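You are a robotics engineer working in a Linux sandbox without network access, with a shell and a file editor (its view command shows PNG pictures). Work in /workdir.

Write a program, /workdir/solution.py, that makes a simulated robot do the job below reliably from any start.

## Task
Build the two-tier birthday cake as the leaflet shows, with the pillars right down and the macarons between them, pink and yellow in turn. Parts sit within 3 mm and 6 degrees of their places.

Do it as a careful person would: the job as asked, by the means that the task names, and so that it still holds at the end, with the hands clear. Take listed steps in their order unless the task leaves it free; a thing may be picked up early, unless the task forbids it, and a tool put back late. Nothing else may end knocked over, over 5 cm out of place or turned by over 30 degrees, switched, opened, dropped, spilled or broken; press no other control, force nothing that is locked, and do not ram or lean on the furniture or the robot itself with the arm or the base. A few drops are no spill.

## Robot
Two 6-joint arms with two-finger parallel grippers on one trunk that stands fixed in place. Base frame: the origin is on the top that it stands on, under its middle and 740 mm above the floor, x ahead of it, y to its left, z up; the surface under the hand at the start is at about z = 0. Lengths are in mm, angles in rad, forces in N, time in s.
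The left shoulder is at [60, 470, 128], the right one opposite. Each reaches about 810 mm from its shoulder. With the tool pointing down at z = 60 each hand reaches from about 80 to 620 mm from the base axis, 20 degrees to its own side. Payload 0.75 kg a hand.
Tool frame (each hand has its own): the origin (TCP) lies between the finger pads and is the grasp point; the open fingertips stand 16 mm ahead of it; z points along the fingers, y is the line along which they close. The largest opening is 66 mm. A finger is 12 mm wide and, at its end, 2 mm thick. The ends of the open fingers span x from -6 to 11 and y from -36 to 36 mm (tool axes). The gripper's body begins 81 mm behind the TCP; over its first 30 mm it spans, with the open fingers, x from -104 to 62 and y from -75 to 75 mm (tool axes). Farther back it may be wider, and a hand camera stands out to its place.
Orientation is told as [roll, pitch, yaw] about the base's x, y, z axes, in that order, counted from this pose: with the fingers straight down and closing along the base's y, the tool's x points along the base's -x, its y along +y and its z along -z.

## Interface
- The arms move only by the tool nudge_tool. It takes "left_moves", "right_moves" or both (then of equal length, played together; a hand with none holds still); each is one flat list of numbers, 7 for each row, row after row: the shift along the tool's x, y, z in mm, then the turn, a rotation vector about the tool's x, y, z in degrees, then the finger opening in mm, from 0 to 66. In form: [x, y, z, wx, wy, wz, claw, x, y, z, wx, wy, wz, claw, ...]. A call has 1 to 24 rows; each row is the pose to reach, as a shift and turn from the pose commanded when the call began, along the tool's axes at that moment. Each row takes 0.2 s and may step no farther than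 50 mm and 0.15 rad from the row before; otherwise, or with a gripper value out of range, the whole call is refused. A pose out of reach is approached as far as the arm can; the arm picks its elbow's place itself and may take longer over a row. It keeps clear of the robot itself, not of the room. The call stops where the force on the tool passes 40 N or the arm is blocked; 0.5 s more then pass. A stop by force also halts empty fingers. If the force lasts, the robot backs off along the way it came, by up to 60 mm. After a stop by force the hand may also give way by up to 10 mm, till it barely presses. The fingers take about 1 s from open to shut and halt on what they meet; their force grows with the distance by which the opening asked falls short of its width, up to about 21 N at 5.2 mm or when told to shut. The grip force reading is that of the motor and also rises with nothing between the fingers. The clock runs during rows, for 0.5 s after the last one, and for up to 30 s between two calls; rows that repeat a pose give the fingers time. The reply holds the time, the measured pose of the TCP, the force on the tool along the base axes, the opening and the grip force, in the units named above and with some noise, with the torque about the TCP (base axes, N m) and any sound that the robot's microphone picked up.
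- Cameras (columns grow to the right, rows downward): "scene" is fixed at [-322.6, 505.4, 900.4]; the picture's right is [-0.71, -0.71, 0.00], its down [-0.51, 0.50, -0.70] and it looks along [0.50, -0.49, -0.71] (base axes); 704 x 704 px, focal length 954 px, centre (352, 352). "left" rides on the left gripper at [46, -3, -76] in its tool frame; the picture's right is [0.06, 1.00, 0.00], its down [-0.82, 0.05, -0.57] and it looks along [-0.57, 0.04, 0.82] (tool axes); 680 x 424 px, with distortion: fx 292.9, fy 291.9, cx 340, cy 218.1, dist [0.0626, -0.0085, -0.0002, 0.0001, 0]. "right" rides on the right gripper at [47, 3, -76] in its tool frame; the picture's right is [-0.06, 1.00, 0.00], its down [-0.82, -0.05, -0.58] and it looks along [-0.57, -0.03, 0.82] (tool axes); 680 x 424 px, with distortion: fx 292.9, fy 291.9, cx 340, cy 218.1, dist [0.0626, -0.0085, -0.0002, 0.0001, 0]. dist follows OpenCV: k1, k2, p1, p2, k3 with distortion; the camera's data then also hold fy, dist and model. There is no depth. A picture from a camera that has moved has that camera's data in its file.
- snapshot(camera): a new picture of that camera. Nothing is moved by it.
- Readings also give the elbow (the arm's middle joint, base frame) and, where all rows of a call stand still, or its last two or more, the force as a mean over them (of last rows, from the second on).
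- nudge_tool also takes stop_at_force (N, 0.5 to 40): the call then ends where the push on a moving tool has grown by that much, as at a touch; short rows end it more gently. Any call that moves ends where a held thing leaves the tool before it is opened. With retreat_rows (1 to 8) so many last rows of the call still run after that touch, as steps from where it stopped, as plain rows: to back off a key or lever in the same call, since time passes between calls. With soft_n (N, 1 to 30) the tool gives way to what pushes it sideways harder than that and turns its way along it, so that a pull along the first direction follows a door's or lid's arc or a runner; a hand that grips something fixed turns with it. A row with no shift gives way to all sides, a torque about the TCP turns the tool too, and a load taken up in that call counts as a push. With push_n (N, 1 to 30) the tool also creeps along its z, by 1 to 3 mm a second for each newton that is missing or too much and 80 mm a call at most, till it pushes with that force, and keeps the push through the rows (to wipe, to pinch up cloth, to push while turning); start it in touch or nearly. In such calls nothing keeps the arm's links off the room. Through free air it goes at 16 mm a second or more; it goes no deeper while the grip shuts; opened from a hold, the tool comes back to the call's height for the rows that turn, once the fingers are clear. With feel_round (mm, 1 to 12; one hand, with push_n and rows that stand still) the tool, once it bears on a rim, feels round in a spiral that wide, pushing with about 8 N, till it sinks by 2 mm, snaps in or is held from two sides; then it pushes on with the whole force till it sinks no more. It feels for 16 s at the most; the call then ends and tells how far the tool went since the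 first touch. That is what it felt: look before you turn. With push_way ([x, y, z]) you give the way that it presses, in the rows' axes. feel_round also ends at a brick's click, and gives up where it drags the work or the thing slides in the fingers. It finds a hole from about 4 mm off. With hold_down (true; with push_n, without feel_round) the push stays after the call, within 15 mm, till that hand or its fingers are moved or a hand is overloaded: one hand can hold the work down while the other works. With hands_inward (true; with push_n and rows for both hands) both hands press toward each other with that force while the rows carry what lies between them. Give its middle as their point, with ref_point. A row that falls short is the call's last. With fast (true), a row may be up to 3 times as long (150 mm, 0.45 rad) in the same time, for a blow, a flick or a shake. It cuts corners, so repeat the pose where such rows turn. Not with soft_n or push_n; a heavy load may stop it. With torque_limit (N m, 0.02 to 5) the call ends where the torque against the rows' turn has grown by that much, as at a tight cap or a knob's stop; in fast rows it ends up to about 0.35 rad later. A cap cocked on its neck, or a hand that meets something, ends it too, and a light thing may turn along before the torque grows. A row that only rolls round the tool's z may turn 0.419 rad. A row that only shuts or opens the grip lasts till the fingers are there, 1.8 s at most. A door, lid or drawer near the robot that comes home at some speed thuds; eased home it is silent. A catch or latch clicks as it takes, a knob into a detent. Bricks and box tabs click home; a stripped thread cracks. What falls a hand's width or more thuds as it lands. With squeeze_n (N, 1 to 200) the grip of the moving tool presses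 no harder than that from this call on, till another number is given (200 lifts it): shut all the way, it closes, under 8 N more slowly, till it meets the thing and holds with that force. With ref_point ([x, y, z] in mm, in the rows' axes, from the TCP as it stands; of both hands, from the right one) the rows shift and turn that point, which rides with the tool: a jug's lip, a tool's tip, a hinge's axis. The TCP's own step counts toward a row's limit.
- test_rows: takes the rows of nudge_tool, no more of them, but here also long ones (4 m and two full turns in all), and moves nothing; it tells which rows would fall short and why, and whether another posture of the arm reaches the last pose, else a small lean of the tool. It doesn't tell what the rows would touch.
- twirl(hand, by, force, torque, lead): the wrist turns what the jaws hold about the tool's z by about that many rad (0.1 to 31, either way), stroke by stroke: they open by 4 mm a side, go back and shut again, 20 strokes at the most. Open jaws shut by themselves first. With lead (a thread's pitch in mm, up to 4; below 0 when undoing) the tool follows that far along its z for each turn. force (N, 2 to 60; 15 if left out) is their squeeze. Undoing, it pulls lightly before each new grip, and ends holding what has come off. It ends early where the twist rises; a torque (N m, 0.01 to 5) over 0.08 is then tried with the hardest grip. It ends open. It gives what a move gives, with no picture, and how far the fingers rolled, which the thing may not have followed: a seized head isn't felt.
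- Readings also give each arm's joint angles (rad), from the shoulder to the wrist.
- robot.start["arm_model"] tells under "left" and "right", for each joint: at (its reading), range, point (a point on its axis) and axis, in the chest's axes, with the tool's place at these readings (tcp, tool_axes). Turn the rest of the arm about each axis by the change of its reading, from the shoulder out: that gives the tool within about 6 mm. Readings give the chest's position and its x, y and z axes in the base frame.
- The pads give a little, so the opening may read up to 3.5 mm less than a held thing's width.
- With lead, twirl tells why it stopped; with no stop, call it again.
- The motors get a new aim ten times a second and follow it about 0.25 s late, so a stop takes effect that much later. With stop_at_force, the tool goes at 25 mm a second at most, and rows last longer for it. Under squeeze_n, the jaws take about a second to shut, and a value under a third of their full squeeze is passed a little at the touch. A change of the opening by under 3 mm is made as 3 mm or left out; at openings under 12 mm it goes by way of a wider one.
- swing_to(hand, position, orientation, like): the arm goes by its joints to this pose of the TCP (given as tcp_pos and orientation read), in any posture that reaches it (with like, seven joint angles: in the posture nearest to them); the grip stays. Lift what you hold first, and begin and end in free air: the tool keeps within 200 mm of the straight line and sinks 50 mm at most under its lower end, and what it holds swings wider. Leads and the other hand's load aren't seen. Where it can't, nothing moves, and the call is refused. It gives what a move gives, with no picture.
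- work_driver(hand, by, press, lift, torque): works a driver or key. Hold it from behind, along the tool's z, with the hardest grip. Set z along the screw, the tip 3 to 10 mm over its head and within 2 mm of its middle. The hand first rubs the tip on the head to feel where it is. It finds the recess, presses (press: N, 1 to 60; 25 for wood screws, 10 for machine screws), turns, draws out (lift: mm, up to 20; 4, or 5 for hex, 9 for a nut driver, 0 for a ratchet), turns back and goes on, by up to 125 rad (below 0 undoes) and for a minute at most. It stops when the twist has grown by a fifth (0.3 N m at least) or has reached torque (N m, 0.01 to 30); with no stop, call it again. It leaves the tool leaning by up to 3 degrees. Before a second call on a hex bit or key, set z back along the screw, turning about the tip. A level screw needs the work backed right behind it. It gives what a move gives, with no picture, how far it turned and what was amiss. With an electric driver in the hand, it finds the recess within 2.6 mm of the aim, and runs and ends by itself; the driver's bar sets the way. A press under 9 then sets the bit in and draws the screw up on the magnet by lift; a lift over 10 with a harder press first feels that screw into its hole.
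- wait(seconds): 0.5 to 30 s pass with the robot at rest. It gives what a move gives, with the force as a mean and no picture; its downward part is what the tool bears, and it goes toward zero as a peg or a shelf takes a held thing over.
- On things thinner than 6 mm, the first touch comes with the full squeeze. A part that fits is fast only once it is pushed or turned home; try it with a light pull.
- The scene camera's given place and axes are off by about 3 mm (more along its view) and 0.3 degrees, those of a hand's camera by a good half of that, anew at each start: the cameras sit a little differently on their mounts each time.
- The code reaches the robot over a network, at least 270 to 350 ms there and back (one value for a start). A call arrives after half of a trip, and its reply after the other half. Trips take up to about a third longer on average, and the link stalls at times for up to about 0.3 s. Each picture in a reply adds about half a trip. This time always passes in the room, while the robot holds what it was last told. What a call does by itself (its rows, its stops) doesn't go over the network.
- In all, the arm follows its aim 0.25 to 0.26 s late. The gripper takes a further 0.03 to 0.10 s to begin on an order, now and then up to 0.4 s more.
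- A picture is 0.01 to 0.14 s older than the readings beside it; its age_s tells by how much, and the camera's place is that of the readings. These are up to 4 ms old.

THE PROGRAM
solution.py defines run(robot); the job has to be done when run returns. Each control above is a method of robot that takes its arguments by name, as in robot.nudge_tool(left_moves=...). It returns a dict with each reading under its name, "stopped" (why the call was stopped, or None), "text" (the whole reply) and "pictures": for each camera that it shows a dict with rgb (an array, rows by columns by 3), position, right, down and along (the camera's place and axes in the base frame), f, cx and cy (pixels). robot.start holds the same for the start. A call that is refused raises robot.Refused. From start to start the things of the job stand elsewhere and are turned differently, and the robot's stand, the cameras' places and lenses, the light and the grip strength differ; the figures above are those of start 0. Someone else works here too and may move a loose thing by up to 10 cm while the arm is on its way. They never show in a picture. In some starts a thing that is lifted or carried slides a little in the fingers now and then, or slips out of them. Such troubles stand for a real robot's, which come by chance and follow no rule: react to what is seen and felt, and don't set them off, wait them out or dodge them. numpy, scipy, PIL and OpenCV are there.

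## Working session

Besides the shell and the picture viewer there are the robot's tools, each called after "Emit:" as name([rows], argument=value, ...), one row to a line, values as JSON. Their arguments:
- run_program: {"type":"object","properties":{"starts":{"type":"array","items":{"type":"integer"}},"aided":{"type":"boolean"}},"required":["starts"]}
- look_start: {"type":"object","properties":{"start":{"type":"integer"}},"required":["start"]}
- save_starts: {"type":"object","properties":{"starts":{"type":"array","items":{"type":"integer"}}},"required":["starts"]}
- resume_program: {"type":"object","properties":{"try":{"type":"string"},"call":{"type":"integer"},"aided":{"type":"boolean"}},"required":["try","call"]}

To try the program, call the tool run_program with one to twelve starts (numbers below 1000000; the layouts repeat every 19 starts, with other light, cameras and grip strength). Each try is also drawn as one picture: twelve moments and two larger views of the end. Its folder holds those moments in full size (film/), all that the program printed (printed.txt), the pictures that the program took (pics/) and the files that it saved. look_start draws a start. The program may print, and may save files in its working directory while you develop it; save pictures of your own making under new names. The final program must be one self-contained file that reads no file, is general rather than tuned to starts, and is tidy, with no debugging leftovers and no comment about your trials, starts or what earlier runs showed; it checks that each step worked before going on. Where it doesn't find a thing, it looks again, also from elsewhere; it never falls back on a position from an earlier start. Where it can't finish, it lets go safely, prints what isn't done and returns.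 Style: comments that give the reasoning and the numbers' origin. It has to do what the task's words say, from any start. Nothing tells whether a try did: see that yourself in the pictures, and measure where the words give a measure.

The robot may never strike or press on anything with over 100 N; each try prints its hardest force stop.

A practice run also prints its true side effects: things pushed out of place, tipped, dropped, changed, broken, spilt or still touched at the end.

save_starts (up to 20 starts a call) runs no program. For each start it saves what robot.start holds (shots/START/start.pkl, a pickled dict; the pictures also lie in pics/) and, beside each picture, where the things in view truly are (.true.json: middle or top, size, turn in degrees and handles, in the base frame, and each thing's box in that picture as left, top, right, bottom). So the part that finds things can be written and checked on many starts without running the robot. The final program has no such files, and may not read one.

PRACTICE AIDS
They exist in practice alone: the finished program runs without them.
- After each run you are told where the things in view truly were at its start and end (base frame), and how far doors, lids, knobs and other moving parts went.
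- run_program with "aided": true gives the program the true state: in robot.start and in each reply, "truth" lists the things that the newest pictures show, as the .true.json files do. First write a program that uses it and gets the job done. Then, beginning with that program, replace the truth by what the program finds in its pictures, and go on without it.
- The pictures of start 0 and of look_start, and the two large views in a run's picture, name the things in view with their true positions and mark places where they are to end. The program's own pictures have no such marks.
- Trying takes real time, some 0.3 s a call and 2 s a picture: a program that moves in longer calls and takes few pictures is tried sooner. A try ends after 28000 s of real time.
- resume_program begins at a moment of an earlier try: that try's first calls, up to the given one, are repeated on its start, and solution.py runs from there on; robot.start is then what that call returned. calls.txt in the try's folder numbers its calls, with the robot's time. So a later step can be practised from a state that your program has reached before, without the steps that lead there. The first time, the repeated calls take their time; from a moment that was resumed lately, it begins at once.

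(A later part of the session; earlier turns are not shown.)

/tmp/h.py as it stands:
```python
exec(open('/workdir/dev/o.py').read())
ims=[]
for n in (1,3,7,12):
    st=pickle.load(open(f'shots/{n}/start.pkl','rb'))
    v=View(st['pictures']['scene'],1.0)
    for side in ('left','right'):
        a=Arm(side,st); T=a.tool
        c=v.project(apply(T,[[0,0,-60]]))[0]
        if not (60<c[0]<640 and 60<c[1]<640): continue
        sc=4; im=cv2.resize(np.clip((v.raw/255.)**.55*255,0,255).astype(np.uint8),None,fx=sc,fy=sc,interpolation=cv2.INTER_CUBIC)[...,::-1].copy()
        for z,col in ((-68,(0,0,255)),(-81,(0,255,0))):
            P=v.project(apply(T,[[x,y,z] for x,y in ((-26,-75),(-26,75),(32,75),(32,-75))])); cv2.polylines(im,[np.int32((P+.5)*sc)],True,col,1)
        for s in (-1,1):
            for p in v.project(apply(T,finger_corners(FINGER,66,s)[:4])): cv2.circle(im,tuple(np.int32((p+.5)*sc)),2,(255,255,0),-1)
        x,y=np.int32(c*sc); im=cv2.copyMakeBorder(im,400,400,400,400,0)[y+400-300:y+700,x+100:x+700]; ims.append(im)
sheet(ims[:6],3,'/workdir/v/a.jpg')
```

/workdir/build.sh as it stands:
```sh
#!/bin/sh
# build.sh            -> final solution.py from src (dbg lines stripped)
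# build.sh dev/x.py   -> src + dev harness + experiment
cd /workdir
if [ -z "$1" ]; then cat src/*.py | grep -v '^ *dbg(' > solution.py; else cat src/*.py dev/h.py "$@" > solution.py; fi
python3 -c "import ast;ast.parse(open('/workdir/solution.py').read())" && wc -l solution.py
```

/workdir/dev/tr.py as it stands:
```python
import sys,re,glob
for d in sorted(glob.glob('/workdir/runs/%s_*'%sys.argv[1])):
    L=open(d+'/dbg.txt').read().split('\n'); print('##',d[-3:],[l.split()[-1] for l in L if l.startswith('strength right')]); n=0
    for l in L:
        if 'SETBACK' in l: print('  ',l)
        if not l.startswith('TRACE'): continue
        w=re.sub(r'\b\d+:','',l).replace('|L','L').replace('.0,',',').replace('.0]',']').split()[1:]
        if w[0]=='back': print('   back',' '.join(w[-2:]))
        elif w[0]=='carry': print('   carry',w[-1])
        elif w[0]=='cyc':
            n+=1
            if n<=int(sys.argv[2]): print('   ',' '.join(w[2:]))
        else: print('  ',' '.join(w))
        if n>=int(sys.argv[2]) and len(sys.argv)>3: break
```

Emit:
run_program(starts=[113,114,115,116,117,119,120,124,125,126,127,145], aided=true)

```text
start 113: the program ran to its end; ended at 530 s after 213 calls; force stops 0; side effects: none; picture: runs/080_start113/film.png
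truly, at the start (base frame, mm): large blue cake middle [189.0, -10.0, 35.0], turned -85.0 degrees; white cake pillar middle [229.0, 348.0, 59.0], turned -95.0 degrees; white cake pillar middle [225.0, 304.0, 59.0], turned -95.0 degrees; white cake pillar middle [221.0, 259.0, 59.0], turned -95.0 degrees; white cake pillar middle [217.0, 214.0, 59.0], turned -95.0 degrees; pink macaron middle [140.0, -175.0, 11.0], turned -99.0 degrees; yellow macaron middle [59.0, -191.0, 11.0], turned -79.0 degrees; pink macaron middle [238.0, -381.0, 11.0], turned -60.0 degrees; yellow macaron middle [134.0, -245.0, 11.0], turned -97.0 degrees; small white cake middle [257.0, -250.0, 69.0], turned -93.0 degrees; red candle middle [310.0, 356.0, 45.0], turned -90.0 degrees; red candle middle [310.0, 316.0, 45.0], turned -90.0 degrees; red candle middle [310.0, 236.0, 45.0], turned -90.0 degrees; red candle middle [310.0, 196.0, 45.0], turned -90.0 degrees; gold star topper middle [94.0, 310.0, 6.0], turned -118.0 degrees; cake leaflet middle [494.0, 95.0, 133.0], turned -93.0 degrees
truly, at the end (base frame, mm): large blue cake middle [189.0, -10.0, 35.0], turned -85.0 degrees; white cake pillar middle [229.0, 348.0, 59.0], turned -95.0 degrees; white cake pillar middle [225.0, 304.0, 59.0], turned -95.0 degrees; white cake pillar middle [221.0, 259.0, 59.0], turned -95.0 degrees; white cake pillar middle [217.0, 214.0, 59.0], turned -95.0 degrees; pink macaron middle [140.0, -175.0, 11.0], turned -99.0 degrees; yellow macaron middle [59.0, -191.0, 11.0], turned -79.0 degrees; pink macaron middle [238.0, -381.0, 11.0], turned -60.0 degrees; yellow macaron middle [134.0, -245.0, 11.0], turned -97.0 degrees; small white cake middle [259.0, -247.0, 69.0], turned -94.0 degrees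; red candle middle [310.0, 356.0, 45.0], turned -90.0 degrees; red candle middle [310.0, 316.0, 45.0], turned -90.0 degrees; red candle middle [310.0, 236.0, 45.0], turned -90.0 degrees; red candle middle [310.0, 196.0, 45.0], turned -90.0 degrees; gold star topper middle [94.0, 310.0, 6.0], turned -118.0 degrees; pillar block middle [223.0, 281.0, 18.0], turned -95.0 degrees

start 114: the program ran to its end; ended at 423 s after 175 calls; force stops 0; side effects: none; picture: runs/080_start114/film.png
truly, at the start (base frame, mm): large blue cake middle [265.0, -46.0, 35.0], turned -90.0 degrees; white cake pillar middle [96.0, 230.0, 59.0], turned -125.0 degrees; white cake pillar middle [70.0, 193.0, 59.0], turned -125.0 degrees; white cake pillar middle [18.0, 119.0, 59.0], turned -125.0 degrees; pink macaron middle [67.0, -107.0, 11.0], turned -16.0 degrees; yellow macaron middle [204.0, -205.0, 11.0], turned -86.0 degrees; pink macaron middle [261.0, -478.0, 11.0], turned -76.0 degrees; yellow macaron middle [214.0, -386.0, 11.0], turned 76.0 degrees; small white cake middle [299.0, -274.0, 69.0], turned -106.0 degrees; red candle middle [327.0, 275.0, 45.0], turned -64.0 degrees; red candle middle [345.0, 239.0, 45.0], turned -64.0 degrees; red candle middle [380.0, 167.0, 45.0], turned -64.0 degrees; red candle middle [398.0, 131.0, 45.0], turned -64.0 degrees; gold star topper middle [211.0, 407.0, 6.0], turned 178.0 degrees; candle block middle [363.0, 203.0, 13.0], turned -64.0 degrees; cake leaflet middle [552.0, -142.0, 133.0], turned -93.0 degrees
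truly, at the end (base frame, mm): large blue cake middle [265.0, -46.0, 35.0], turned -90.0 degrees; white cake pillar middle [96.0, 230.0, 59.0], turned -125.0 degrees; white cake pillar middle [70.0, 193.0, 59.0], turned -125.0 degrees; white cake pillar middle [18.0, 119.0, 59.0], turned -125.0 degrees; pink macaron middle [67.0, -107.0, 11.0], turned -16.0 degrees; yellow macaron middle [204.0, -205.0, 11.0], turned -86.0 degrees; yellow macaron middle [214.0, -386.0, 11.0], turned 76.0 degrees; small white cake middle [288.0, -341.0, 54.0], turned -170.0 degrees; red candle middle [327.0, 275.0, 45.0], turned -64.0 degrees; red candle middle [345.0, 239.0, 45.0], turned -64.0 degrees; red candle middle [380.0, 167.0, 45.0], turned -64.0 degrees; red candle middle [398.0, 131.0, 45.0], turned -64.0 degrees; gold star topper middle [211.0, 407.0, 6.0], turned 178.0 degrees; steel riser ring middle [299.0, -273.0, 25.0], turned -106.0 degrees; candle block middle [363.0, 203.0, 13.0], turned -64.0 degrees; pillar block middle [57.0, 175.0, 18.0], turned -125.0 degrees

start 115: the program ran to its end; ended at 467 s after 203 calls; force stops 0; side effects: none; picture: runs/080_start115/film.png
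truly, at the start (base frame, mm): large blue cake middle [299.0, 59.0, 35.0], turned -92.0 degrees; white cake pillar middle [221.0, 380.0, 59.0], turned -100.0 degrees; white cake pillar middle [213.0, 336.0, 59.0], turned -100.0 degrees; white cake pillar middle [205.0, 291.0, 59.0], turned -100.0 degrees; white cake pillar middle [197.0, 247.0, 59.0], turned -100.0 degrees; pink macaron middle [351.0, -106.0, 11.0], turned -82.0 degrees; yellow macaron middle [178.0, -178.0, 11.0], turned -75.0 degrees; pink macaron middle [144.0, -273.0, 11.0], turned -129.0 degrees; yellow macaron middle [207.0, -266.0, 11.0], turned -84.0 degrees; small white cake middle [356.0, -193.0, 69.0], turned -102.0 degrees; red candle middle [337.0, 411.0, 45.0], turned -69.0 degrees; red candle middle [352.0, 373.0, 45.0], turned -69.0 degrees; red candle middle [380.0, 298.0, 45.0], turned -69.0 degrees; red candle middle [394.0, 261.0, 45.0], turned -69.0 degrees; gold star topper middle [440.0, 256.0, 6.0], turned -166.0 degrees; steel riser ring middle [356.0, -193.0, 25.0], turned -102.0 degrees
truly, at the end (base frame, mm): large blue cake middle [299.0, 59.0, 35.0], turned -92.0 degrees; white cake pillar middle [221.0, 380.0, 59.0], turned -100.0 degrees; white cake pillar middle [213.0, 336.0, 59.0], turned -100.0 degrees; white cake pillar middle [205.0, 291.0, 59.0], turned -100.0 degrees; white cake pillar middle [197.0, 247.0, 59.0], turned -100.0 degrees; pink macaron middle [351.0, -106.0, 11.0], turned -82.0 degrees; yellow macaron middle [178.0, -178.0, 11.0], turned -75.0 degrees; pink macaron middle [144.0, -273.0, 11.0], turned -129.0 degrees; yellow macaron middle [207.0, -266.0, 11.0], turned -84.0 degrees; small white cake middle [358.0, -192.0, 69.0], turned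 -102.0 degrees; red candle middle [337.0, 411.0, 45.0], turned -69.0 degrees; red candle middle [352.0, 373.0, 45.0], turned -69.0 degrees; red candle middle [380.0, 298.0, 45.0], turned -69.0 degrees; red candle middle [394.0, 261.0, 45.0], turned -69.0 degrees; gold star topper middle [440.0, 256.0, 6.0], turned -166.0 degrees; pillar block middle [209.0, 314.0, 18.0], turned -100.0 degrees

start 116: the program ran to its end; ended at 429 s after 181 calls; force stops 0; side effects: tc upper broken; picture: runs/080_start116/film.png
truly, at the start (base frame, mm): large blue cake middle [292.0, -92.0, 35.0], turned 86.0 degrees; white cake pillar middle [302.0, 218.0, 59.0], turned -84.0 degrees; white cake pillar middle [307.0, 174.0, 59.0], turned -84.0 degrees; white cake pillar middle [312.0, 129.0, 59.0], turned -84.0 degrees; white cake pillar middle [317.0, 84.0, 59.0], turned -84.0 degrees; pink macaron middle [260.0, -258.0, 11.0], turned -117.0 degrees; yellow macaron middle [357.0, -297.0, 11.0], turned -61.0 degrees; pink macaron middle [197.0, -382.0, 11.0], turned -125.0 degrees; yellow macaron middle [281.0, -448.0, 11.0], turned -112.0 degrees; small white cake middle [380.0, -386.0, 69.0], turned -110.0 degrees; red candle middle [398.0, 249.0, 45.0], turned -86.0 degrees; red candle middle [401.0, 209.0, 45.0], turned -86.0 degrees; red candle middle [406.0, 129.0, 45.0], turned -86.0 degrees; red candle middle [409.0, 89.0, 45.0], turned -86.0 degrees; gold star topper middle [491.0, -70.0, 6.0], turned 39.0 degrees; pillar block middle [309.0, 151.0, 18.0], turned -84.0 degrees
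truly, at the end (base frame, mm): large blue cake middle [292.0, -92.0, 35.0], turned 86.0 degrees; white cake pillar middle [302.0, 218.0, 59.0], turned -84.0 degrees; white cake pillar middle [307.0, 174.0, 59.0], turned -84.0 degrees; white cake pillar middle [312.0, 129.0, 59.0], turned -84.0 degrees; white cake pillar middle [317.0, 84.0, 59.0], turned -84.0 degrees; pink macaron middle [260.0, -258.0, 11.0], turned -117.0 degrees; yellow macaron middle [357.0, -297.0, 11.0], turned -61.0 degrees; pink macaron middle [197.0, -382.0, 11.0], turned -125.0 degrees; yellow macaron middle [281.0, -448.0, 11.0], turned -112.0 degrees; small white cake middle [438.0, -445.0, 50.0], turned -176.0 degrees; red candle middle [398.0, 249.0, 45.0], turned -86.0 degrees; red candle middle [401.0, 209.0, 45.0], turned -86.0 degrees; red candle middle [406.0, 129.0, 45.0], turned -86.0 degrees; red candle middle [409.0, 89.0, 45.0], turned -86.0 degrees; gold star topper middle [491.0, -70.0, 6.0], turned 39.0 degrees; steel riser ring middle [378.0, -386.0, 25.0], turned -109.0 degrees

start 117: the program ran to its end; ended at 380 s after 157 calls; force stops 0; side effects: none; picture: runs/080_start117/film.png
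truly, at the start (base frame, mm): large blue cake middle [328.0, 19.0, 35.0], turned -87.0 degrees; white cake pillar middle [191.0, 356.0, 59.0], turned -99.0 degrees; white cake pillar middle [184.0, 312.0, 59.0], turned -99.0 degrees; white cake pillar middle [176.0, 267.0, 59.0], turned -99.0 degrees; white cake pillar middle [169.0, 223.0, 59.0], turned -99.0 degrees; pink macaron middle [94.0, -97.0, 11.0], turned -152.0 degrees; yellow macaron middle [136.0, -255.0, 11.0], turned -123.0 degrees; pink macaron middle [268.0, -364.0, 11.0], turned -86.0 degrees; yellow macaron middle [210.0, -200.0, 11.0], turned -115.0 degrees; small white cake middle [315.0, -212.0, 69.0], turned -92.0 degrees; red candle middle [290.0, 344.0, 45.0], turned -90.0 degrees; red candle middle [291.0, 304.0, 45.0], turned -90.0 degrees; red candle middle [291.0, 224.0, 45.0], turned -90.0 degrees; red candle middle [291.0, 184.0, 45.0], turned -90.0 degrees; gold star topper middle [433.0, 282.0, 6.0], turned -87.0 degrees; steel riser ring middle [315.0, -212.0, 25.0], turned -92.0 degrees
truly, at the end (base frame, mm): large blue cake middle [328.0, 19.0, 35.0], turned -87.0 degrees; white cake pillar middle [191.0, 356.0, 59.0], turned -99.0 degrees; white cake pillar middle [184.0, 312.0, 59.0], turned -99.0 degrees; white cake pillar middle [176.0, 267.0, 59.0], turned -99.0 degrees; white cake pillar middle [169.0, 223.0, 59.0], turned -99.0 degrees; pink macaron middle [94.0, -97.0, 11.0], turned -152.0 degrees; yellow macaron middle [136.0, -255.0, 11.0], turned -123.0 degrees; pink macaron middle [268.0, -364.0, 11.0], turned -86.0 degrees; yellow macaron middle [210.0, -200.0, 11.0], turned -115.0 degrees; small white cake middle [318.0, -213.0, 69.0], turned -93.0 degrees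; red candle middle [290.0, 344.0, 45.0], turned -90.0 degrees; red candle middle [291.0, 304.0, 45.0], turned -90.0 degrees; red candle middle [291.0, 224.0, 45.0], turned -90.0 degrees; red candle middle [291.0, 184.0, 45.0], turned -90.0 degrees; gold star topper middle [433.0, 282.0, 6.0], turned -87.0 degrees; pillar block middle [180.0, 289.0, 18.0], turned -99.0 degrees

start 119: the program ran to its end; ended at 394 s after 170 calls; force stops 0; side effects: none; picture: runs/080_start119/film.png
truly, at the start (base frame, mm): large blue cake middle [223.0, 12.0, 35.0], turned -90.0 degrees; white cake pillar middle [133.0, 321.0, 59.0], turned -60.0 degrees; white cake pillar middle [156.0, 282.0, 59.0], turned -60.0 degrees; white cake pillar middle [179.0, 243.0, 59.0], turned -60.0 degrees; white cake pillar middle [202.0, 204.0, 59.0], turned -60.0 degrees; pink macaron middle [119.0, -168.0, 11.0], turned -81.0 degrees; yellow macaron middle [236.0, -153.0, 11.0], turned 92.0 degrees; pink macaron middle [61.0, -297.0, 11.0], turned -10.0 degrees; yellow macaron middle [289.0, -360.0, 11.0], turned -66.0 degrees; small white cake middle [277.0, -246.0, 69.0], turned -93.0 degrees; red candle middle [283.0, 365.0, 45.0], turned -85.0 degrees; red candle middle [286.0, 326.0, 45.0], turned -85.0 degrees; red candle middle [293.0, 246.0, 45.0], turned -85.0 degrees; red candle middle [297.0, 206.0, 45.0], turned -85.0 degrees; gold star topper middle [393.0, 118.0, 6.0], turned -39.0 degrees; steel riser ring middle [277.0, -246.0, 25.0], turned -93.0 degrees
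truly, at the end (base frame, mm): large blue cake middle [223.0, 12.0, 35.0], turned -90.0 degrees; white cake pillar middle [133.0, 321.0, 59.0], turned -60.0 degrees; white cake pillar middle [156.0, 282.0, 59.0], turned -60.0 degrees; white cake pillar middle [179.0, 243.0, 59.0], turned -60.0 degrees; white cake pillar middle [202.0, 204.0, 59.0], turned -60.0 degrees; pink macaron middle [119.0, -168.0, 11.0], turned -81.0 degrees; yellow macaron middle [236.0, -153.0, 11.0], turned 92.0 degrees; pink macaron middle [61.0, -297.0, 11.0], turned -10.0 degrees; yellow macaron middle [288.0, -360.0, 11.0], turned -66.0 degrees; small white cake middle [279.0, -244.0, 69.0], turned -94.0 degrees; red candle middle [283.0, 365.0, 45.0], turned -85.0 degrees; red candle middle [286.0, 326.0, 45.0], turned -85.0 degrees; red candle middle [293.0, 246.0, 45.0], turned -85.0 degrees; red candle middle [297.0, 206.0, 45.0], turned -85.0 degrees; gold star topper middle [393.0, 118.0, 6.0], turned -39.0 degrees; candle block middle [290.0, 286.0, 13.0], turned -85.0 degrees

start 120: the program ran to its end; ended at 398 s after 168 calls; force stops 0; side effects: none; picture: runs/080_start120/film.png
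truly, at the start (base frame, mm): large blue cake middle [364.0, -35.0, 35.0], turned -86.0 degrees; white cake pillar middle [331.0, 317.0, 59.0], turned -101.0 degrees; white cake pillar middle [323.0, 272.0, 59.0], turned -101.0 degrees; white cake pillar middle [314.0, 228.0, 59.0], turned -101.0 degrees; white cake pillar middle [306.0, 184.0, 59.0], turned -101.0 degrees; pink macaron middle [164.0, -135.0, 11.0], turned -165.0 degrees; yellow macaron middle [301.0, -239.0, 11.0], turned -99.0 degrees; pink macaron middle [303.0, -451.0, 11.0], turned -94.0 degrees; yellow macaron middle [172.0, -341.0, 11.0], turned -64.0 degrees; small white cake middle [384.0, -292.0, 69.0], turned -96.0 degrees; red candle middle [450.0, 178.0, 45.0], turned -82.0 degrees; red candle middle [455.0, 139.0, 45.0], turned -82.0 degrees; gold star topper middle [230.0, 171.0, 6.0], turned -5.0 degrees; pillar block middle [318.0, 250.0, 18.0], turned -101.0 degrees; candle block middle [444.0, 218.0, 13.0], turned -82.0 degrees; cake leaflet middle [622.0, 15.0, 133.0], turned -93.0 degrees
truly, at the end (base frame, mm): large blue cake middle [364.0, -35.0, 35.0], turned -86.0 degrees; white cake pillar middle [331.0, 317.0, 59.0], turned -101.0 degrees; white cake pillar middle [323.0, 272.0, 59.0], turned -101.0 degrees; white cake pillar middle [314.0, 228.0, 59.0], turned -101.0 degrees; white cake pillar middle [306.0, 184.0, 59.0], turned -101.0 degrees; pink macaron middle [164.0, -135.0, 11.0], turned -165.0 degrees; yellow macaron middle [301.0, -239.0, 11.0], turned -99.0 degrees; pink macaron middle [303.0, -451.0, 11.0], turned -94.0 degrees; yellow macaron middle [172.0, -341.0, 11.0], turned -64.0 degrees; small white cake middle [385.0, -289.0, 69.0], turned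 -94.0 degrees; red candle middle [432.0, 297.0, 45.0], turned -82.0 degrees; red candle middle [438.0, 257.0, 45.0], turned -82.0 degrees; red candle middle [450.0, 178.0, 45.0], turned -82.0 degrees; red candle middle [455.0, 139.0, 45.0], turned -82.0 degrees; gold star topper middle [230.0, 171.0, 6.0], turned -5.0 degrees; pillar block middle [318.0, 250.0, 18.0], turned -101.0 degrees

start 124: the program ran to its end; ended at 558 s after 231 calls; force stops 0; side effects: none; picture: runs/080_start124/film.png
truly, at the start (base frame, mm): large blue cake middle [319.0, -41.0, 35.0], turned -180.0 degrees; white cake pillar middle [201.0, 270.0, 59.0], turned -70.0 degrees; white cake pillar middle [217.0, 228.0, 59.0], turned -70.0 degrees; white cake pillar middle [232.0, 186.0, 59.0], turned -70.0 degrees; white cake pillar middle [248.0, 144.0, 59.0], turned -70.0 degrees; pink macaron middle [149.0, -114.0, 11.0], turned -73.0 degrees; yellow macaron middle [145.0, -225.0, 11.0], turned -83.0 degrees; pink macaron middle [199.0, -311.0, 11.0], turned 68.0 degrees; yellow macaron middle [381.0, -389.0, 11.0], turned -56.0 degrees; small white cake middle [373.0, -278.0, 69.0], turned -98.0 degrees; red candle middle [429.0, 298.0, 45.0], turned -119.0 degrees; red candle middle [410.0, 263.0, 45.0], turned -119.0 degrees; red candle middle [371.0, 193.0, 45.0], turned -119.0 degrees; red candle middle [351.0, 158.0, 45.0], turned -119.0 degrees; gold star topper middle [312.0, 287.0, 6.0], turned -124.0 degrees; steel riser ring middle [373.0, -278.0, 25.0], turned -98.0 degrees
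truly, at the end (base frame, mm): large blue cake middle [319.0, -41.0, 35.0], turned -180.0 degrees; white cake pillar middle [201.0, 270.0, 59.0], turned -70.0 degrees; white cake pillar middle [217.0, 228.0, 59.0], turned -70.0 degrees; white cake pillar middle [232.0, 186.0, 59.0], turned -70.0 degrees; white cake pillar middle [248.0, 144.0, 59.0], turned -70.0 degrees; pink macaron middle [149.0, -114.0, 11.0], turned -73.0 degrees; yellow macaron middle [145.0, -225.0, 11.0], turned -83.0 degrees; pink macaron middle [199.0, -311.0, 11.0], turned 68.0 degrees; yellow macaron middle [381.0, -389.0, 11.0], turned -56.0 degrees; small white cake middle [426.0, -316.0, 55.0], turned -139.0 degrees; red candle middle [429.0, 298.0, 45.0], turned -119.0 degrees; red candle middle [410.0, 263.0, 45.0], turned -119.0 degrees; red candle middle [371.0, 193.0, 45.0], turned -119.0 degrees; red candle middle [351.0, 158.0, 45.0], turned -119.0 degrees; gold star topper middle [312.0, 287.0, 6.0], turned -124.0 degrees; steel riser ring middle [372.0, -278.0, 25.0], turned -98.0 degrees

start 125: the program ran to its end; ended at 459 s after 193 calls; force stops 0; side effects: none; picture: runs/080_start125/film.png
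truly, at the start (base frame, mm): large blue cake middle [323.0, 7.0, 35.0], turned -95.0 degrees; white cake pillar middle [266.0, 342.0, 59.0], turned -101.0 degrees; white cake pillar middle [258.0, 297.0, 59.0], turned -101.0 degrees; white cake pillar middle [249.0, 253.0, 59.0], turned -101.0 degrees; white cake pillar middle [240.0, 209.0, 59.0], turned -101.0 degrees; pink macaron middle [152.0, -164.0, 11.0], turned -155.0 degrees; yellow macaron middle [222.0, -241.0, 11.0], turned -104.0 degrees; pink macaron middle [331.0, -394.0, 11.0], turned 143.0 degrees; yellow macaron middle [234.0, -171.0, 11.0], turned -111.0 degrees; small white cake middle [349.0, -235.0, 69.0], turned -66.0 degrees; red candle middle [391.0, 348.0, 45.0], turned -71.0 degrees; red candle middle [404.0, 310.0, 45.0], turned -71.0 degrees; red candle middle [430.0, 234.0, 45.0], turned -71.0 degrees; red candle middle [443.0, 196.0, 45.0], turned -71.0 degrees; gold star topper middle [140.0, 244.0, 6.0], turned 14.0 degrees; steel riser ring middle [349.0, -235.0, 25.0], turned -66.0 degrees
truly, at the end (base frame, mm): large blue cake middle [323.0, 7.0, 35.0], turned -95.0 degrees; white cake pillar middle [266.0, 342.0, 59.0], turned -101.0 degrees; white cake pillar middle [258.0, 297.0, 59.0], turned -101.0 degrees; white cake pillar middle [249.0, 253.0, 59.0], turned -101.0 degrees; white cake pillar middle [240.0, 209.0, 59.0], turned -101.0 degrees; pink macaron middle [152.0, -164.0, 11.0], turned -155.0 degrees; yellow macaron middle [222.0, -241.0, 11.0], turned -104.0 degrees; pink macaron middle [331.0, -394.0, 11.0], turned 143.0 degrees; yellow macaron middle [234.0, -171.0, 11.0], turned -111.0 degrees; small white cake middle [351.0, -235.0, 69.0], turned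 -67.0 degrees; red candle middle [391.0, 348.0, 45.0], turned -71.0 degrees; red candle middle [404.0, 310.0, 45.0], turned -71.0 degrees; red candle middle [430.0, 234.0, 45.0], turned -71.0 degrees; red candle middle [443.0, 196.0, 45.0], turned -71.0 degrees; gold star topper middle [140.0, 244.0, 6.0], turned 14.0 degrees; pillar block middle [253.0, 275.0, 18.0], turned -101.0 degrees

start 126: the program ran to its end; ended at 391 s after 162 calls; force stops 0; side effects: none; picture: runs/080_start126/film.png
truly, at the start (base frame, mm): large blue cake middle [316.0, -49.0, 35.0], turned -91.0 degrees; white cake pillar middle [148.0, 204.0, 59.0], turned -108.0 degrees; white cake pillar middle [135.0, 161.0, 59.0], turned -108.0 degrees; white cake pillar middle [121.0, 118.0, 59.0], turned -108.0 degrees; white cake pillar middle [107.0, 75.0, 59.0], turned -108.0 degrees; pink macaron middle [190.0, -224.0, 11.0], turned -85.0 degrees; yellow macaron middle [226.0, -297.0, 11.0], turned -102.0 degrees; pink macaron middle [296.0, -384.0, 11.0], turned -87.0 degrees; yellow macaron middle [120.0, -315.0, 11.0], turned -73.0 degrees; small white cake middle [390.0, -312.0, 69.0], turned -89.0 degrees; red candle middle [265.0, 276.0, 45.0], turned -90.0 degrees; red candle middle [265.0, 236.0, 45.0], turned -90.0 degrees; red candle middle [264.0, 156.0, 45.0], turned -90.0 degrees; red candle middle [264.0, 116.0, 45.0], turned -90.0 degrees; gold star topper middle [388.0, 296.0, 6.0], turned 58.0 degrees; steel riser ring middle [390.0, -312.0, 25.0], turned -89.0 degrees
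truly, at the end (base frame, mm): large blue cake middle [316.0, -49.0, 35.0], turned -91.0 degrees; white cake pillar middle [148.0, 204.0, 59.0], turned -108.0 degrees; white cake pillar middle [135.0, 161.0, 59.0], turned -108.0 degrees; white cake pillar middle [121.0, 118.0, 59.0], turned -108.0 degrees; white cake pillar middle [107.0, 75.0, 59.0], turned -108.0 degrees; pink macaron middle [190.0, -224.0, 11.0], turned -85.0 degrees; yellow macaron middle [226.0, -297.0, 11.0], turned -102.0 degrees; pink macaron middle [296.0, -384.0, 11.0], turned -87.0 degrees; yellow macaron middle [120.0, -315.0, 11.0], turned -73.0 degrees; small white cake middle [391.0, -313.0, 69.0], turned -87.0 degrees; red candle middle [265.0, 276.0, 45.0], turned -90.0 degrees; red candle middle [265.0, 236.0, 45.0], turned -90.0 degrees; red candle middle [264.0, 156.0, 45.0], turned -90.0 degrees; red candle middle [264.0, 116.0, 45.0], turned -90.0 degrees; gold star topper middle [388.0, 296.0, 6.0], turned 58.0 degrees; steel riser ring middle [390.0, -312.0, 25.0], turned -89.0 degrees

start 127: the program ran to its end; ended at 426 s after 180 calls; force stops 0; side effects: none; picture: runs/080_start127/film.png
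truly, at the start (base frame, mm): large blue cake middle [318.0, -31.0, 35.0], turned -88.0 degrees; white cake pillar middle [307.0, 279.0, 59.0], turned -91.0 degrees; white cake pillar middle [306.0, 234.0, 59.0], turned -91.0 degrees; white cake pillar middle [306.0, 189.0, 59.0], turned -91.0 degrees; white cake pillar middle [306.0, 144.0, 59.0], turned -91.0 degrees; pink macaron middle [150.0, -185.0, 11.0], turned 150.0 degrees; yellow macaron middle [265.0, -229.0, 11.0], turned -77.0 degrees; pink macaron middle [181.0, -407.0, 11.0], turned -93.0 degrees; yellow macaron middle [170.0, -331.0, 11.0], turned -119.0 degrees; small white cake middle [381.0, -314.0, 69.0], turned -97.0 degrees; red candle middle [483.0, 249.0, 45.0], turned -107.0 degrees; red candle middle [459.0, 173.0, 45.0], turned -107.0 degrees; red candle middle [448.0, 134.0, 45.0], turned -107.0 degrees; gold star topper middle [127.0, 231.0, 6.0], turned 136.0 degrees; pillar block middle [306.0, 211.0, 18.0], turned -91.0 degrees; candle block middle [471.0, 211.0, 13.0], turned -107.0 degrees
truly, at the end (base frame, mm): large blue cake middle [318.0, -31.0, 35.0], turned -88.0 degrees; white cake pillar middle [307.0, 279.0, 59.0], turned -91.0 degrees; white cake pillar middle [306.0, 234.0, 59.0], turned -91.0 degrees; white cake pillar middle [306.0, 189.0, 59.0], turned -91.0 degrees; white cake pillar middle [306.0, 144.0, 59.0], turned -91.0 degrees; pink macaron middle [150.0, -185.0, 11.0], turned 150.0 degrees; yellow macaron middle [265.0, -229.0, 11.0], turned -77.0 degrees; pink macaron middle [181.0, -407.0, 11.0], turned -93.0 degrees; yellow macaron middle [170.0, -331.0, 11.0], turned -119.0 degrees; small white cake middle [448.0, -343.0, 53.0], turned -138.0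 degrees; red candle middle [495.0, 287.0, 45.0], turned -107.0 degrees; red candle middle [483.0, 249.0, 45.0], turned -107.0 degrees; red candle middle [459.0, 173.0, 45.0], turned -107.0 degrees; red candle middle [448.0, 134.0, 45.0], turned -107.0 degrees; gold star topper middle [127.0, 231.0, 6.0], turned 136.0 degrees; steel riser ring middle [380.0, -315.0, 25.0], turned -97.0 degrees

start 145: the program ran to its end; ended at 357 s after 151 calls; force stops 0; side effects: none; picture: runs/080_start145/film.png
truly, at the start (base frame, mm): large blue cake middle [316.0, -49.0, 35.0], turned -91.0 degrees; white cake pillar middle [148.0, 204.0, 59.0], turned -108.0 degrees; white cake pillar middle [135.0, 161.0, 59.0], turned -108.0 degrees; white cake pillar middle [121.0, 118.0, 59.0], turned -108.0 degrees; white cake pillar middle [107.0, 75.0, 59.0], turned -108.0 degrees; pink macaron middle [190.0, -224.0, 11.0], turned -85.0 degrees; yellow macaron middle [226.0, -297.0, 11.0], turned -102.0 degrees; pink macaron middle [296.0, -384.0, 11.0], turned -87.0 degrees; yellow macaron middle [120.0, -315.0, 11.0], turned -73.0 degrees; small white cake middle [390.0, -312.0, 69.0], turned -89.0 degrees; red candle middle [265.0, 276.0, 45.0], turned -90.0 degrees; red candle middle [265.0, 236.0, 45.0], turned -90.0 degrees; red candle middle [264.0, 156.0, 45.0], turned -90.0 degrees; red candle middle [264.0, 116.0, 45.0], turned -90.0 degrees; gold star topper middle [388.0, 296.0, 6.0], turned 58.0 degrees; candle block middle [265.0, 196.0, 13.0], turned -90.0 degrees
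truly, at the end (base frame, mm): large blue cake middle [316.0, -49.0, 35.0], turned -91.0 degrees; white cake pillar middle [148.0, 204.0, 59.0], turned -108.0 degrees; white cake pillar middle [135.0, 161.0, 59.0], turned -108.0 degrees; white cake pillar middle [121.0, 118.0, 59.0], turned -108.0 degrees; white cake pillar middle [107.0, 75.0, 59.0], turned -108.0 degrees; pink macaron middle [190.0, -224.0, 11.0], turned -85.0 degrees; yellow macaron middle [226.0, -297.0, 11.0], turned -102.0 degrees; pink macaron middle [296.0, -384.0, 11.0], turned -87.0 degrees; yellow macaron middle [120.0, -315.0, 11.0], turned -73.0 degrees; small white cake middle [460.0, -328.0, 54.0], turned -126.0 degrees; red candle middle [265.0, 276.0, 45.0], turned -90.0 degrees; red candle middle [265.0, 236.0, 45.0], turned -90.0 degrees; red candle middle [264.0, 156.0, 45.0], turned -90.0 degrees; red candle middle [264.0, 116.0, 45.0], turned -90.0 degrees; gold star topper middle [388.0, 296.0, 6.0], turned 58.0 degrees; steel riser ring middle [390.0, -313.0, 25.0], turned -89.0 degrees
```

```bash
cd /workdir && ./build.sh >/dev/null; python3 dev/tr.py 080 3 | cut -c1-230
```

```text
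## 113 ['15.7']
   pick 23 t9 L5.2 18.0/0.6 18.0/0.8 13.6/3.5 12.5/4.8 13.3/6.9 L6.2 13.3/6.7 13.3/6.6
   trouble L6.2 13.3/6.8 13.3/6.9 13.3/6.2 13.3/7.2 13.3/6.8 13.3/6.9 13.3/6.6 13.3/6.4 13.3/7.3
   !!! SETBACK 0 the top tier is not to be seen in the fingers
   pick 23 t10 L6.2 13.3/6.9 13.3/6.5 13.6/6.8 13.6/7.0 13.6/6.9 13.6/6.3 13.6/7.1 13.6/7.2 13.6/6.6 13.6/6.5 13.6/6.8 13.6/7.2 13.6/6.8 12.8/5.7 18.0/0.9 18.0/0.8 L5.2 18.6/0.5 18.6/0.7 13.0/4.9 12.5/4.0 13.9/6.4 L6.2 13.9/6.5 13
   trouble L6.2 14.2/7.5 15.1/7.5
   !!! SETBACK 1 the top tier is not held well
   squash 0.031
## 114 ['22.1']
   pick 23 t6 L5.2 20.0/0.3 17.2/0.2 12.8/3.8 12.5/3.2 12.2/6.9 L6.2 12.2/7.3 12.2/7.7
   trouble L6.2 12.2/7.3 12.2/7.0 12.2/7.0 13.5/7.7 15.2/7.3 15.2/6.3
   !!! SETBACK 0 the right arm was held up on its way
   trouble L6.2 15.0/6.3 14.5/4.8 14.5/5.5 14.5/5.4 14.5/5.3 14.5/5.3 14.5/4.8 14.5/5.7 14.5/5.1 14.5/5.1 14.5/5.1 14.5/5.1 14.5/5.3 14.5/5.3 14.2/4.6 19.0/2.7 19.0/0.1
   !!! SETBACK 1 neither hand can bring the top tier to its place
   squash 0.012
## 115 ['22.6']
   pick 23 t7 L5.2 18.9/0.7 18.9/0.9 12.9/3.2 11.8/4.8 12.5/7.4 L6.2 12.5/6.7 12.5/7.1
   tilt 0
   carried L6.2 12.5/7.5 12.5/7.3 12.5/7.0 12.5/7.4 12.5/7.2 12.5/7.6 12.5/7.0 12.5/7.5 12.5/6.7
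   back 18.5/0.8 18.5/0.5
   pick 23 t10 L5.2 17.4/0.7 17.4/0.4 12.9/3.6 12.7/2.9 13.7/5.8 L6.2 13.7/7.1 13.9/6.4
   trouble L6.2 13.9/7.4 13.9/7.0 13.9/7.5 13.9/7.0 13.9/7.0 13.9/7.4 13.9/6.8 13.9/6.5 13.9/7.5
   !!! SETBACK 1 the top tier is not to be seen in the fingers
   squash -0.007
## 116 ['21.9']
   pick 23 t7 L5.2 17.5/0.5 17.5/0.2 12.2/4.7 12.2/4.3 12.9/6.5 L6.2 12.9/6.1 12.9/5.9
   trouble L6.2 12.9/6.2 13.3/7.3 13.3/7.2 13.3/7.5 8.8/5.3!
   !!! SETBACK 0 the right arm was held up on its way
   trouble L6.2 9.4/7.8 9.4/5.0 9.4/6.0 9.4/5.5 9.4/5.9 9.4/5.8 9.4/5.9 9.4/6.0 9.4/6.5 9.4/6.2 9.4/5.7 9.4/6.7 9.4/6.7 9.4/6.4 9.4/6.4 9.4/6.7 9.4/6.8 18.2/2.0 18.5/2.8
   !!! SETBACK 1 a cake is not to be seen
   squash 0.000
## 117 ['18.4']
   pick 23 t5 L5.2 18.5/1.1 18.5/0.3 13.0/4.1 11.7/5.0 12.1/6.5 L6.2 12.1/5.9 12.1/6.0
   tilt 0
   carried L6.2 12.1/6.0 12.1/6.3 12.1/6.4 12.1/6.7 12.1/6.6 12.1/6.3 12.1/6.3 12.1/6.5
   back 18.5/0.6 18.5/0.8
   pick 23 t5 L5.2 18.3/0.4 18.3/0.5 13.0/3.5 11.9/4.3 12.5/6.3 L6.2 12.5/6.0 12.5/5.8
   tilt 0
   carried L6.2 12.5/5.9 12.5/6.5 12.5/6.8 12.5/6.4 12.5/6.1 12.5/6.5 12.5/6.1 12.5/6.1
   back 18.7/0.3 18.7/0.3
   squash -0.004
## 119 ['16.1']
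   pick 23 t10 L5.2 18.7/1.0 18.7/0.1 13.3/4.1 13.0/2.7 13.7/6.9 L6.2 13.7/6.7 13.7/7.1
   tilt 0
   carried L6.2 13.7/6.2 13.7/6.1 13.7/7.3 13.7/6.5 13.7/6.4 13.7/6.6 13.7/6.4 13.7/7.1 13.7/7.0
   back 18.4/0.9 18.0/0.8
   trouble L5.2 19.1/0.6 19.1/0.3 13.3/4.1 13.0/3.6 14.0/6.4 L6.2 14.0/5.5 14.8/7.1
   !!! SETBACK 1 the top tier is not held well
   squash 0.010
## 120 ['18.9']
   pick 23 t9 L5.2 18.2/0.4 18.2/0.5 12.7/5.2 12.2/3.4 13.4/6.6 L6.2 13.4/6.3 13.4/6.5
   tilt 1
   carried L6.2 13.4/6.1 13.4/6.4 13.4/6.4 13.4/6.5 13.4/6.2 13.4/6.6 13.4/6.5 13.4/6.5 13.4/6.3
   back 18.0/0.8 18.0/1.1
   trouble L5.2 19.7/0.2 19.7/0.6 13.0/4.4 12.5/3.2 13.9/6.8 L6.2 13.9/6.9 14.9/8.8
   !!! SETBACK 1 the top tier is not held well
   squash 0.019
## 124 ['25.7']
   pick 23 t7 L5.2 17.2/0.6 17.2/0.3 12.6/5.4 12.4/3.2 13.0/6.0 L6.2 13.0/6.1 13.0/6.4
   trouble L6.2 13.0/6.4 13.0/6.0 13.0/6.7 13.0/6.6 13.0/6.3 13.0/6.5 13.0/5.7 13.0/6.7
   !!! SETBACK 0 the top tier is not to be seen in the fingers
   pick 23 t8 L6.2 13.0/6.6 13.0/6.3 13.0/6.6 13.2/6.6 13.2/6.7 13.2/7.1 13.2/6.5 13.2/6.5 13.2/6.7 13.2/6.3 13.2/6.9 13.2/6.6 13.2/6.6 12.4/4.9 17.8/0.7 17.6/0.4 L5.2 17.2/0.8 17.2/0.9 12.2/4.0 12.2/4.1 13.0/6.2 L6.2 13.0/6.4 13.
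   trouble L6.2 13.0/6.6 13.0/6.3 13.0/6.1 13.4/7.1 14.0/7.2 14.0/7.5 14.0/7.4 14.0/7.0
   !!! SETBACK 1 the top tier is not to be seen in the fingers
   squash 0.000
## 125 ['17.0']
   pick 23 t8 L5.2 18.1/0.8 18.1/0.2 12.9/5.5 12.2/3.9 13.3/6.5 L6.2 13.3/5.9 13.3/6.5
   tilt 0
   carried L6.2 13.3/6.0 13.3/6.6 13.3/5.6 13.3/6.1 13.3/6.5 13.3/6.4 13.3/6.0 13.3/6.1
   back 17.8/0.5 17.8/0.2
   pick 23 t7 L5.2 18.5/0.2 18.5/0.5 12.9/4.1 12.6/3.7 12.9/6.5 L6.2 12.9/6.0 12.9/6.0
   trouble L6.2 12.9/6.1 12.9/5.8 12.9/6.0 12.9/5.6 12.9/5.8 12.9/6.0 12.9/5.9 12.9/5.8
   !!! SETBACK 1 the top tier is not to be seen in the fingers
   squash -0.004
## 126 ['25.5']
   pick 23 t9 L5.2 17.3/1.3 17.3/0.7 13.1/5.3 12.7/4.5 13.4/6.6 L6.2 13.4/6.4 13.4/6.4
   tilt 0
   carried L6.2 13.4/7.0 13.4/6.4 13.5/6.5 13.5/6.7 13.5/6.8 13.5/6.4 13.5/6.4 13.5/6.3 13.5/6.3
   back 18.0/0.4 18.0/0.3
   pick 23 t7 L5.2 19.2/0.4 19.2/0.8 12.0/3.9 12.1/4.1 12.9/6.5 L6.2 12.9/6.5 12.9/6.4
   tilt 0
   carried L6.2 12.9/6.8 12.9/6.7 12.9/6.4 12.9/6.3 12.9/6.7 12.9/7.2 12.9/6.3 12.9/6.7 12.9/6.2
   back 18.6/0.2 18.6/0.6
   squash 0.000
## 127 ['25.5']
   pick 23 t8 L5.2 19.0/0.7 19.0/0.5 12.8/5.6 12.2/4.0 13.0/6.3 L6.2 13.0/6.3 13.0/6.5
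   trouble L6.2 13.0/6.5 13.0/7.3 13.0/6.8 13.0/6.5 13.2/7.3 13.2/7.3 13.2/6.9 13.2/6.9 13.2/6.9
   !!! SETBACK 0 the top tier is not to be seen in the fingers
   trouble L6.2 13.2/7.6 13.2/7.4 13.2/6.6 13.2/6.4 13.2/7.3 13.2/7.1 13.2/7.5 13.2/7.1 13.2/6.6 13.2/7.5 13.2/6.8 13.2/6.7 13.2/7.2 10.8/6.3 18.5/2.0 18.8/2.8
   !!! SETBACK 1 a cake is not to be seen
   squash 0.000
## 145 ['15.9']
   pick 23 t8 L5.2 18.5/0.0 18.5/0.7 12.5/4.2 12.5/3.4 13.2/6.2 L6.2 13.2/6.0 13.2/6.4
   tilt 2
   carried L6.2 13.2/6.4 13.2/6.2 13.2/6.1 11.9/6.2 13.2/7.1 12.5/5.5 12.5/5.6 12.5/6.0 12.5/6.0
   back 16.8/2.2 17.5/3.4
   trouble
   !!! SETBACK 1 the top tier is not where it was
   squash -0.009
```

```bash
cd /workdir && cat dev/h.py; grep -v '~~' runs/080_start114/dbg.txt | cut -c1-220 | tail -60
```

```text
# ---- dev harness ----
import pickle, time, traceback, os, re
COUNT={'white cake pillar':4,'red candle':4,'pink macaron':2,'yellow macaron':2}
PICS={}
np.set_printoptions(suppress=True,linewidth=220,precision=2)
def dbg(*a):
    with open('dbg.txt','a') as f: print(*a,file=f)
class Spy:
    """wraps robot: keeps all replies and truth"""
    def __init__(s,r): s.r=r; s.start=r.start; s.Refused=r.Refused; s.truth={}; s.all={}; s.hands={}; s.seen={}; s.log=[]; s.t=0; s.note(r.start); s.n=0
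    def note(s,o):
        names={t['name'] for t in o.get('truth',[])}
        for n in names:
            new=[t for t in o['truth'] if t['name']==n]
            for t in new:
                old=s.all.setdefault(n,[]); c=np.array(t['centre'],float)
                near=min([length(c-u) for u in old] or [0])
                hands=min([length(c-h) for h in s.hands.values()] or [999])
                if near>3 and hands>75 and (len(old)>=COUNT.get(n,1)): dbg('   ~~MOVED',n,c,'by %.0f'%near,'call',getattr(s,'n',0))
                if near>3 or not old: old.append(c)
            s.truth[n]=new
        for k in ('left','right'):
            if k+'_tcp_pos' in o: s.hands[k]=np.array(o[k+'_tcp_pos'])
        for l in o.get('text','').split('\n'):
            if l and not l.startswith(('time_s','left_','right_','chest','truth')):
                key=re.sub(r'[-\d.]+','#',l)[:60]
                if s.seen.get(key,0)<3: dbg('   ~~TEXT',getattr(s,'n',0),l[:300])
                s.seen[key]=s.seen.get(key,0)+1
        s.t=o.get('time_s',s.t)
    def near(s,thing):
        nm={'pillar':'white cake pillar','candle':'red candle','star':'gold star topper','top tier':'small white cake'}.get(thing.shape.name,thing.shape.name)
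        T=s.truth.get(nm)
        if not T: return ''
        c=apply(thing.frame(),[0,0,getattr(thing.shape,'long',38 if nm[0]=='s' else 21)/2]); t=min(T,key=lambda t:length(np.array(t['centre'])-c))
        return 'TRUE %s tilt %s yaw %s est-true %s'%(t['centre'],t['tilt'],t['yaw'],np.round(c-t['centre'],1))
    def __getattr__(s,n):
        f=getattr(s.r,n)
        def g(**k):
            o=f(**k); s.note(o); s.n+=1; s.last=o
            if n=='snapshot':
                rgb=o['pictures'][k['camera']]['rgb']; nm='p%04d.png'%s.n; cv2.imwrite(nm,rgb[...,::-1],[16,1]); PICS[id(rgb)]=(nm,rgb)
                while len(PICS)>40: PICS.pop(next(iter(PICS)))
            return o
        return g
def eye(arm,target,dist,yaw,lean,pixel=(340,130)):
    ax=tool_axes(yaw,lean); cam=arm.camera
    ray=cam[:3,:3]@unit([(pixel[0]-340)/292,(pixel[1]-218)/292,1])
    return pose(np.array(target)-ax@(cam[:3,3]+ray*dist),ax)
def rep(B,arm,goal,tag):
    T=arm.tool
    dbg('%-10s %s t%.1f miss'%(tag,arm.side[0],B.robot.t),T[:3,3]-goal[:3,3],np.degrees(turn_of(T[:3,:3]@goal[:3,:3].T)),'dq',(arm.angles-arm.solve(goal,arm.angles))*1e3,'q',arm.angles,'gap',arm.gap)
def table_gain(view):
    px=view.raw[:130].reshape(-1,3).astype(float)
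    return px
def dump(obj,name):
    class P(pickle.Pickler):
        def persistent_id(s,o):
            if isinstance(o,type) and globals().get(o.__name__) is o and o.__module__==Unknown.__module__: return o.__name__
            if isinstance(o,Spy) or type(o).__name__=='function' and '<locals>' in o.__qualname__: return 'None'
            if isinstance(o,np.ndarray) and id(o) in PICS: return 'pic:'+PICS[id(o)][0]
            if isinstance(o,np.ndarray) and o.dtype==np.float32 and o.ndim==3 and o.shape[0]==424: return 'None'
            if isinstance(o,np.ndarray) and o.dtype==np.uint8 and o.shape==(424,680): return ('mask',cv2.imencode('.png',o)[1].tobytes())
            if isinstance(o,Shape) and SHAPES.get(o.name) is o: return 'shape:'+o.name
            if type(o).__name__=='Robot': return 'None'
    with open(name,'wb') as f: P(f).dump(obj)
def load(name):
    class U(pickle.Unpickler):
        def persistent_load(s,n):
            if isinstance(n,tuple): return cv2.imdecode(np.frombuffer(n[1],np.uint8),0)
            if n.startswith('pic:'): return cv2.imread(os.path.dirname(name)+'/'+n[4:])[...,::-1].copy()
            return SHAPES.get(n[6:]) if n.startswith("shape:") else globals().get(n)
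    with open(name,'rb') as f: return U(f).load()

SHAPES={s.name:s for s in [*globals().values(),*MACARONS.values()] if isinstance(s,Shape)}
LOG=[]
_fit=fit
_measure=Scene.measure
def _logged(S,views,things,*a,**k):
    ta=_measure(S,views,things,*a,**k)
    try:
        ims=[]; room=Room(list(dict.fromkeys(S.things+things)))
        for v in views if SAVE_FITS else []:
            im=np.clip(v.rgb,0,255).astype(np.uint8)[...,::-1].copy(); im=cv2.resize(im,None,fx=1.5,fy=1.5,interpolation=cv2.INTER_CUBIC)
            for t in things:
                fr=t.drawn(views); pts,nr,num=outline(v,t.pieces,fr)
                if len(pts): ok=room.in_sight(v.camera[:3,3],apply(fr,pts),t); pts,nr,num=pts[ok],nr[ok],num[ok]
                if not len(pts): continue
                px=v.project(apply(fr,pts)); e,g=seek_edges(v,px,nr,np.array([t.pieces[n][0] for n in num]),2)
                for p,q,ok in zip(px,e,g): cv2.circle(im,tuple(int(u) for u in np.round((p+.5)*1.5-.5)),1,(0,255,0) if ok and np.linalg.norm(p-q)<1.3 else (0,0,255),-1)
            cs,_=cv2.findContours(cv2.resize(v.blocked,im.shape[1::-1],interpolation=cv2.INTER_NEAREST),cv2.RETR_LIST,cv2.CHAIN_APPROX_SIMPLE); cv2.drawContours(im,cs,-1,(255,255,0),1)
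            ims.append(im)
        if ims:
            LOG.append(0); cv2.imwrite('fit%03d.jpg'%len(LOG),np.hstack(ims),[1,80]); dbg('      fit%03d'%len(LOG),' '.join('%s %.2f'%(t.shape.name,agreement(ta,t)) for t in things))
    except Exception: dbg(traceback.format_exc())
    return ta
Scene.measure=_logged
SAVE_FITS=True
T0=time.time()
def keep(S):
    dump(S,'st%03d.pkl'%S.robot.n); return 'real %.0f cpu %.0f'%(time.time()-T0,time.process_time())

RECS=[]
def record(S,views,things):
    RECS.append(0); nm='rec%03d.pkl'%len(RECS); dump((S,views,things,dict(S.robot.truth)),nm); return nm

def gname(g):
    p=apply(g,PAD); h=g[:2,1]
    return 'h%.0f/%.0f%s'%(p[2],np.degrees(np.arctan2(-g[2,0],-g[2,2])),'s' if abs(h[0])>.9 else '')
      test leaflet [ 464.56 -132.01    0.  ] -3 [0.58]
      test leaflet [ 470.29 -199.61   -0.  ] 0 [0.13]
      test leaflet [ 464.46 -185.87   -0.  ] -2 [0.15]
      test top tier [ 285.35 -331.43   37.96] 10 [0.81]
      test candle block [363.43 201.41   0.  ] -64 [0.92 0.75 0.69 0.72 0.76]
      test candle [328.78 274.04   4.01] -64 [0.76]
      test candle [346.18 237.83   4.01] -64 [0.71]
      test candle [381.04 165.56   4.01] -64 [0.71]
      test candle [398.5  129.48   4.  ] -64 [0.74]
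      test pillar block [ 57.47 175.02  -0.  ] 54 [0.83 0.85 0.74 0.73 0.77]
      test pillar [ 17.43 119.67   4.  ] 54 [0.83]
      test pillar [ 44.4  156.05   4.  ] 54 [0.79]
      test pillar [ 70.45 193.08   4.  ] 54 [0.7]
      test pillar [ 96.36 230.01   4.  ] 54 [0.76]
      test star [209.56 349.13   8.  ] -2 [0.76]
      test pink macaron [  65.46 -107.22    0.  ] 7 [0.83]
      test yellow macaron [ 211.1  -386.78    0.  ] 0 [0.85]
      test pink macaron [ 258.04 -480.65    0.  ] 0 [0.61]
   cand [ 255. -480.] 0 0.52
      test pink macaron [ 258.39 -481.02    0.  ] -0 [0.59]
      test yellow macaron [ 202.04 -205.96    0.  ] 0 [0.89]
      test large cake [264.29 -46.93  -0.  ] -0 [0.8]
      test leaflet [ 458.61 -136.7    -0.  ] -3 [0.69]
   cand [ 456. -144.] 0 0.44
   cand [ 456. -165.] 0 0.43
   cand [ 456. -186.] 0 0.41
   cand [ 459. -123.] 0 0.41
   cand [459. -81.] 0 0.40
   cand [ 459. -102.] 0 0.40
      test leaflet [ 458.68 -138.78   -0.  ] -1 [0.54]
      test leaflet [ 460.42 -144.45   -0.  ] -2 [0.53]
      test leaflet [ 457.89 -174.98    0.  ] -1 [0.3]
      test leaflet [ 459.66 -139.9     0.  ] -1 [0.56]
      test leaflet [460.3  -77.86  -0.  ] -1 [0.17]
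      test leaflet [ 460.   -106.81    0.  ] -1 [0.41]
      test top tier [ 285.24 -331.34   38.22] 10 [0.84]
      test candle block [363.57 201.72   0.  ] -64 [0.91 0.78 0.71 0.76 0.7 ]
      test candle [329.07 274.19   4.01] -64 [0.73]
      test candle [346.45 238.05   4.01] -64 [0.7]
      test candle [381.34 165.96   4.01] -64 [0.76]
      test candle [398.48 130.57   4.  ] -64 [0.72]
      test pillar block [ 57.68 174.48  -0.  ] 54 [0.8  0.85 0.76 0.76 0.72]
      test pillar [ 17.79 119.3    4.  ] 54 [0.86]
      test pillar [ 44.17 155.98   4.  ] 54 [0.76]
      test pillar [ 70.51 192.73   4.  ] 54 [0.75]
      test pillar [ 96.   229.05   4.  ] 54 [0.78]
      test star [209.81 349.8    8.  ] -2 [0.72]
   cand [213. 408.] 90 0.79
   cand [213. 474.] -90 0.45
   cand [243. 459.] -150 0.43
   cand [189. 468.] -45 0.43
   cand [213. 429.] 90 0.42
   cand [180. 429.] 23 0.41
      test star [210.03 349.87   8.  ] 178 [0.73]
      test pink macaron [  65.18 -107.72    0.  ] 7 [0.86]
      test yellow macaron [ 211.5  -386.12    0.  ] 0 [0.83]
      test pink macaron [ 257.89 -478.53    0.  ] 0 [0.77]
      test yellow macaron [ 202.37 -205.97    0.  ] 0 [0.86]
TRACE squash 0.012
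END call 175 t 422.6 real 556 cpu 64
```

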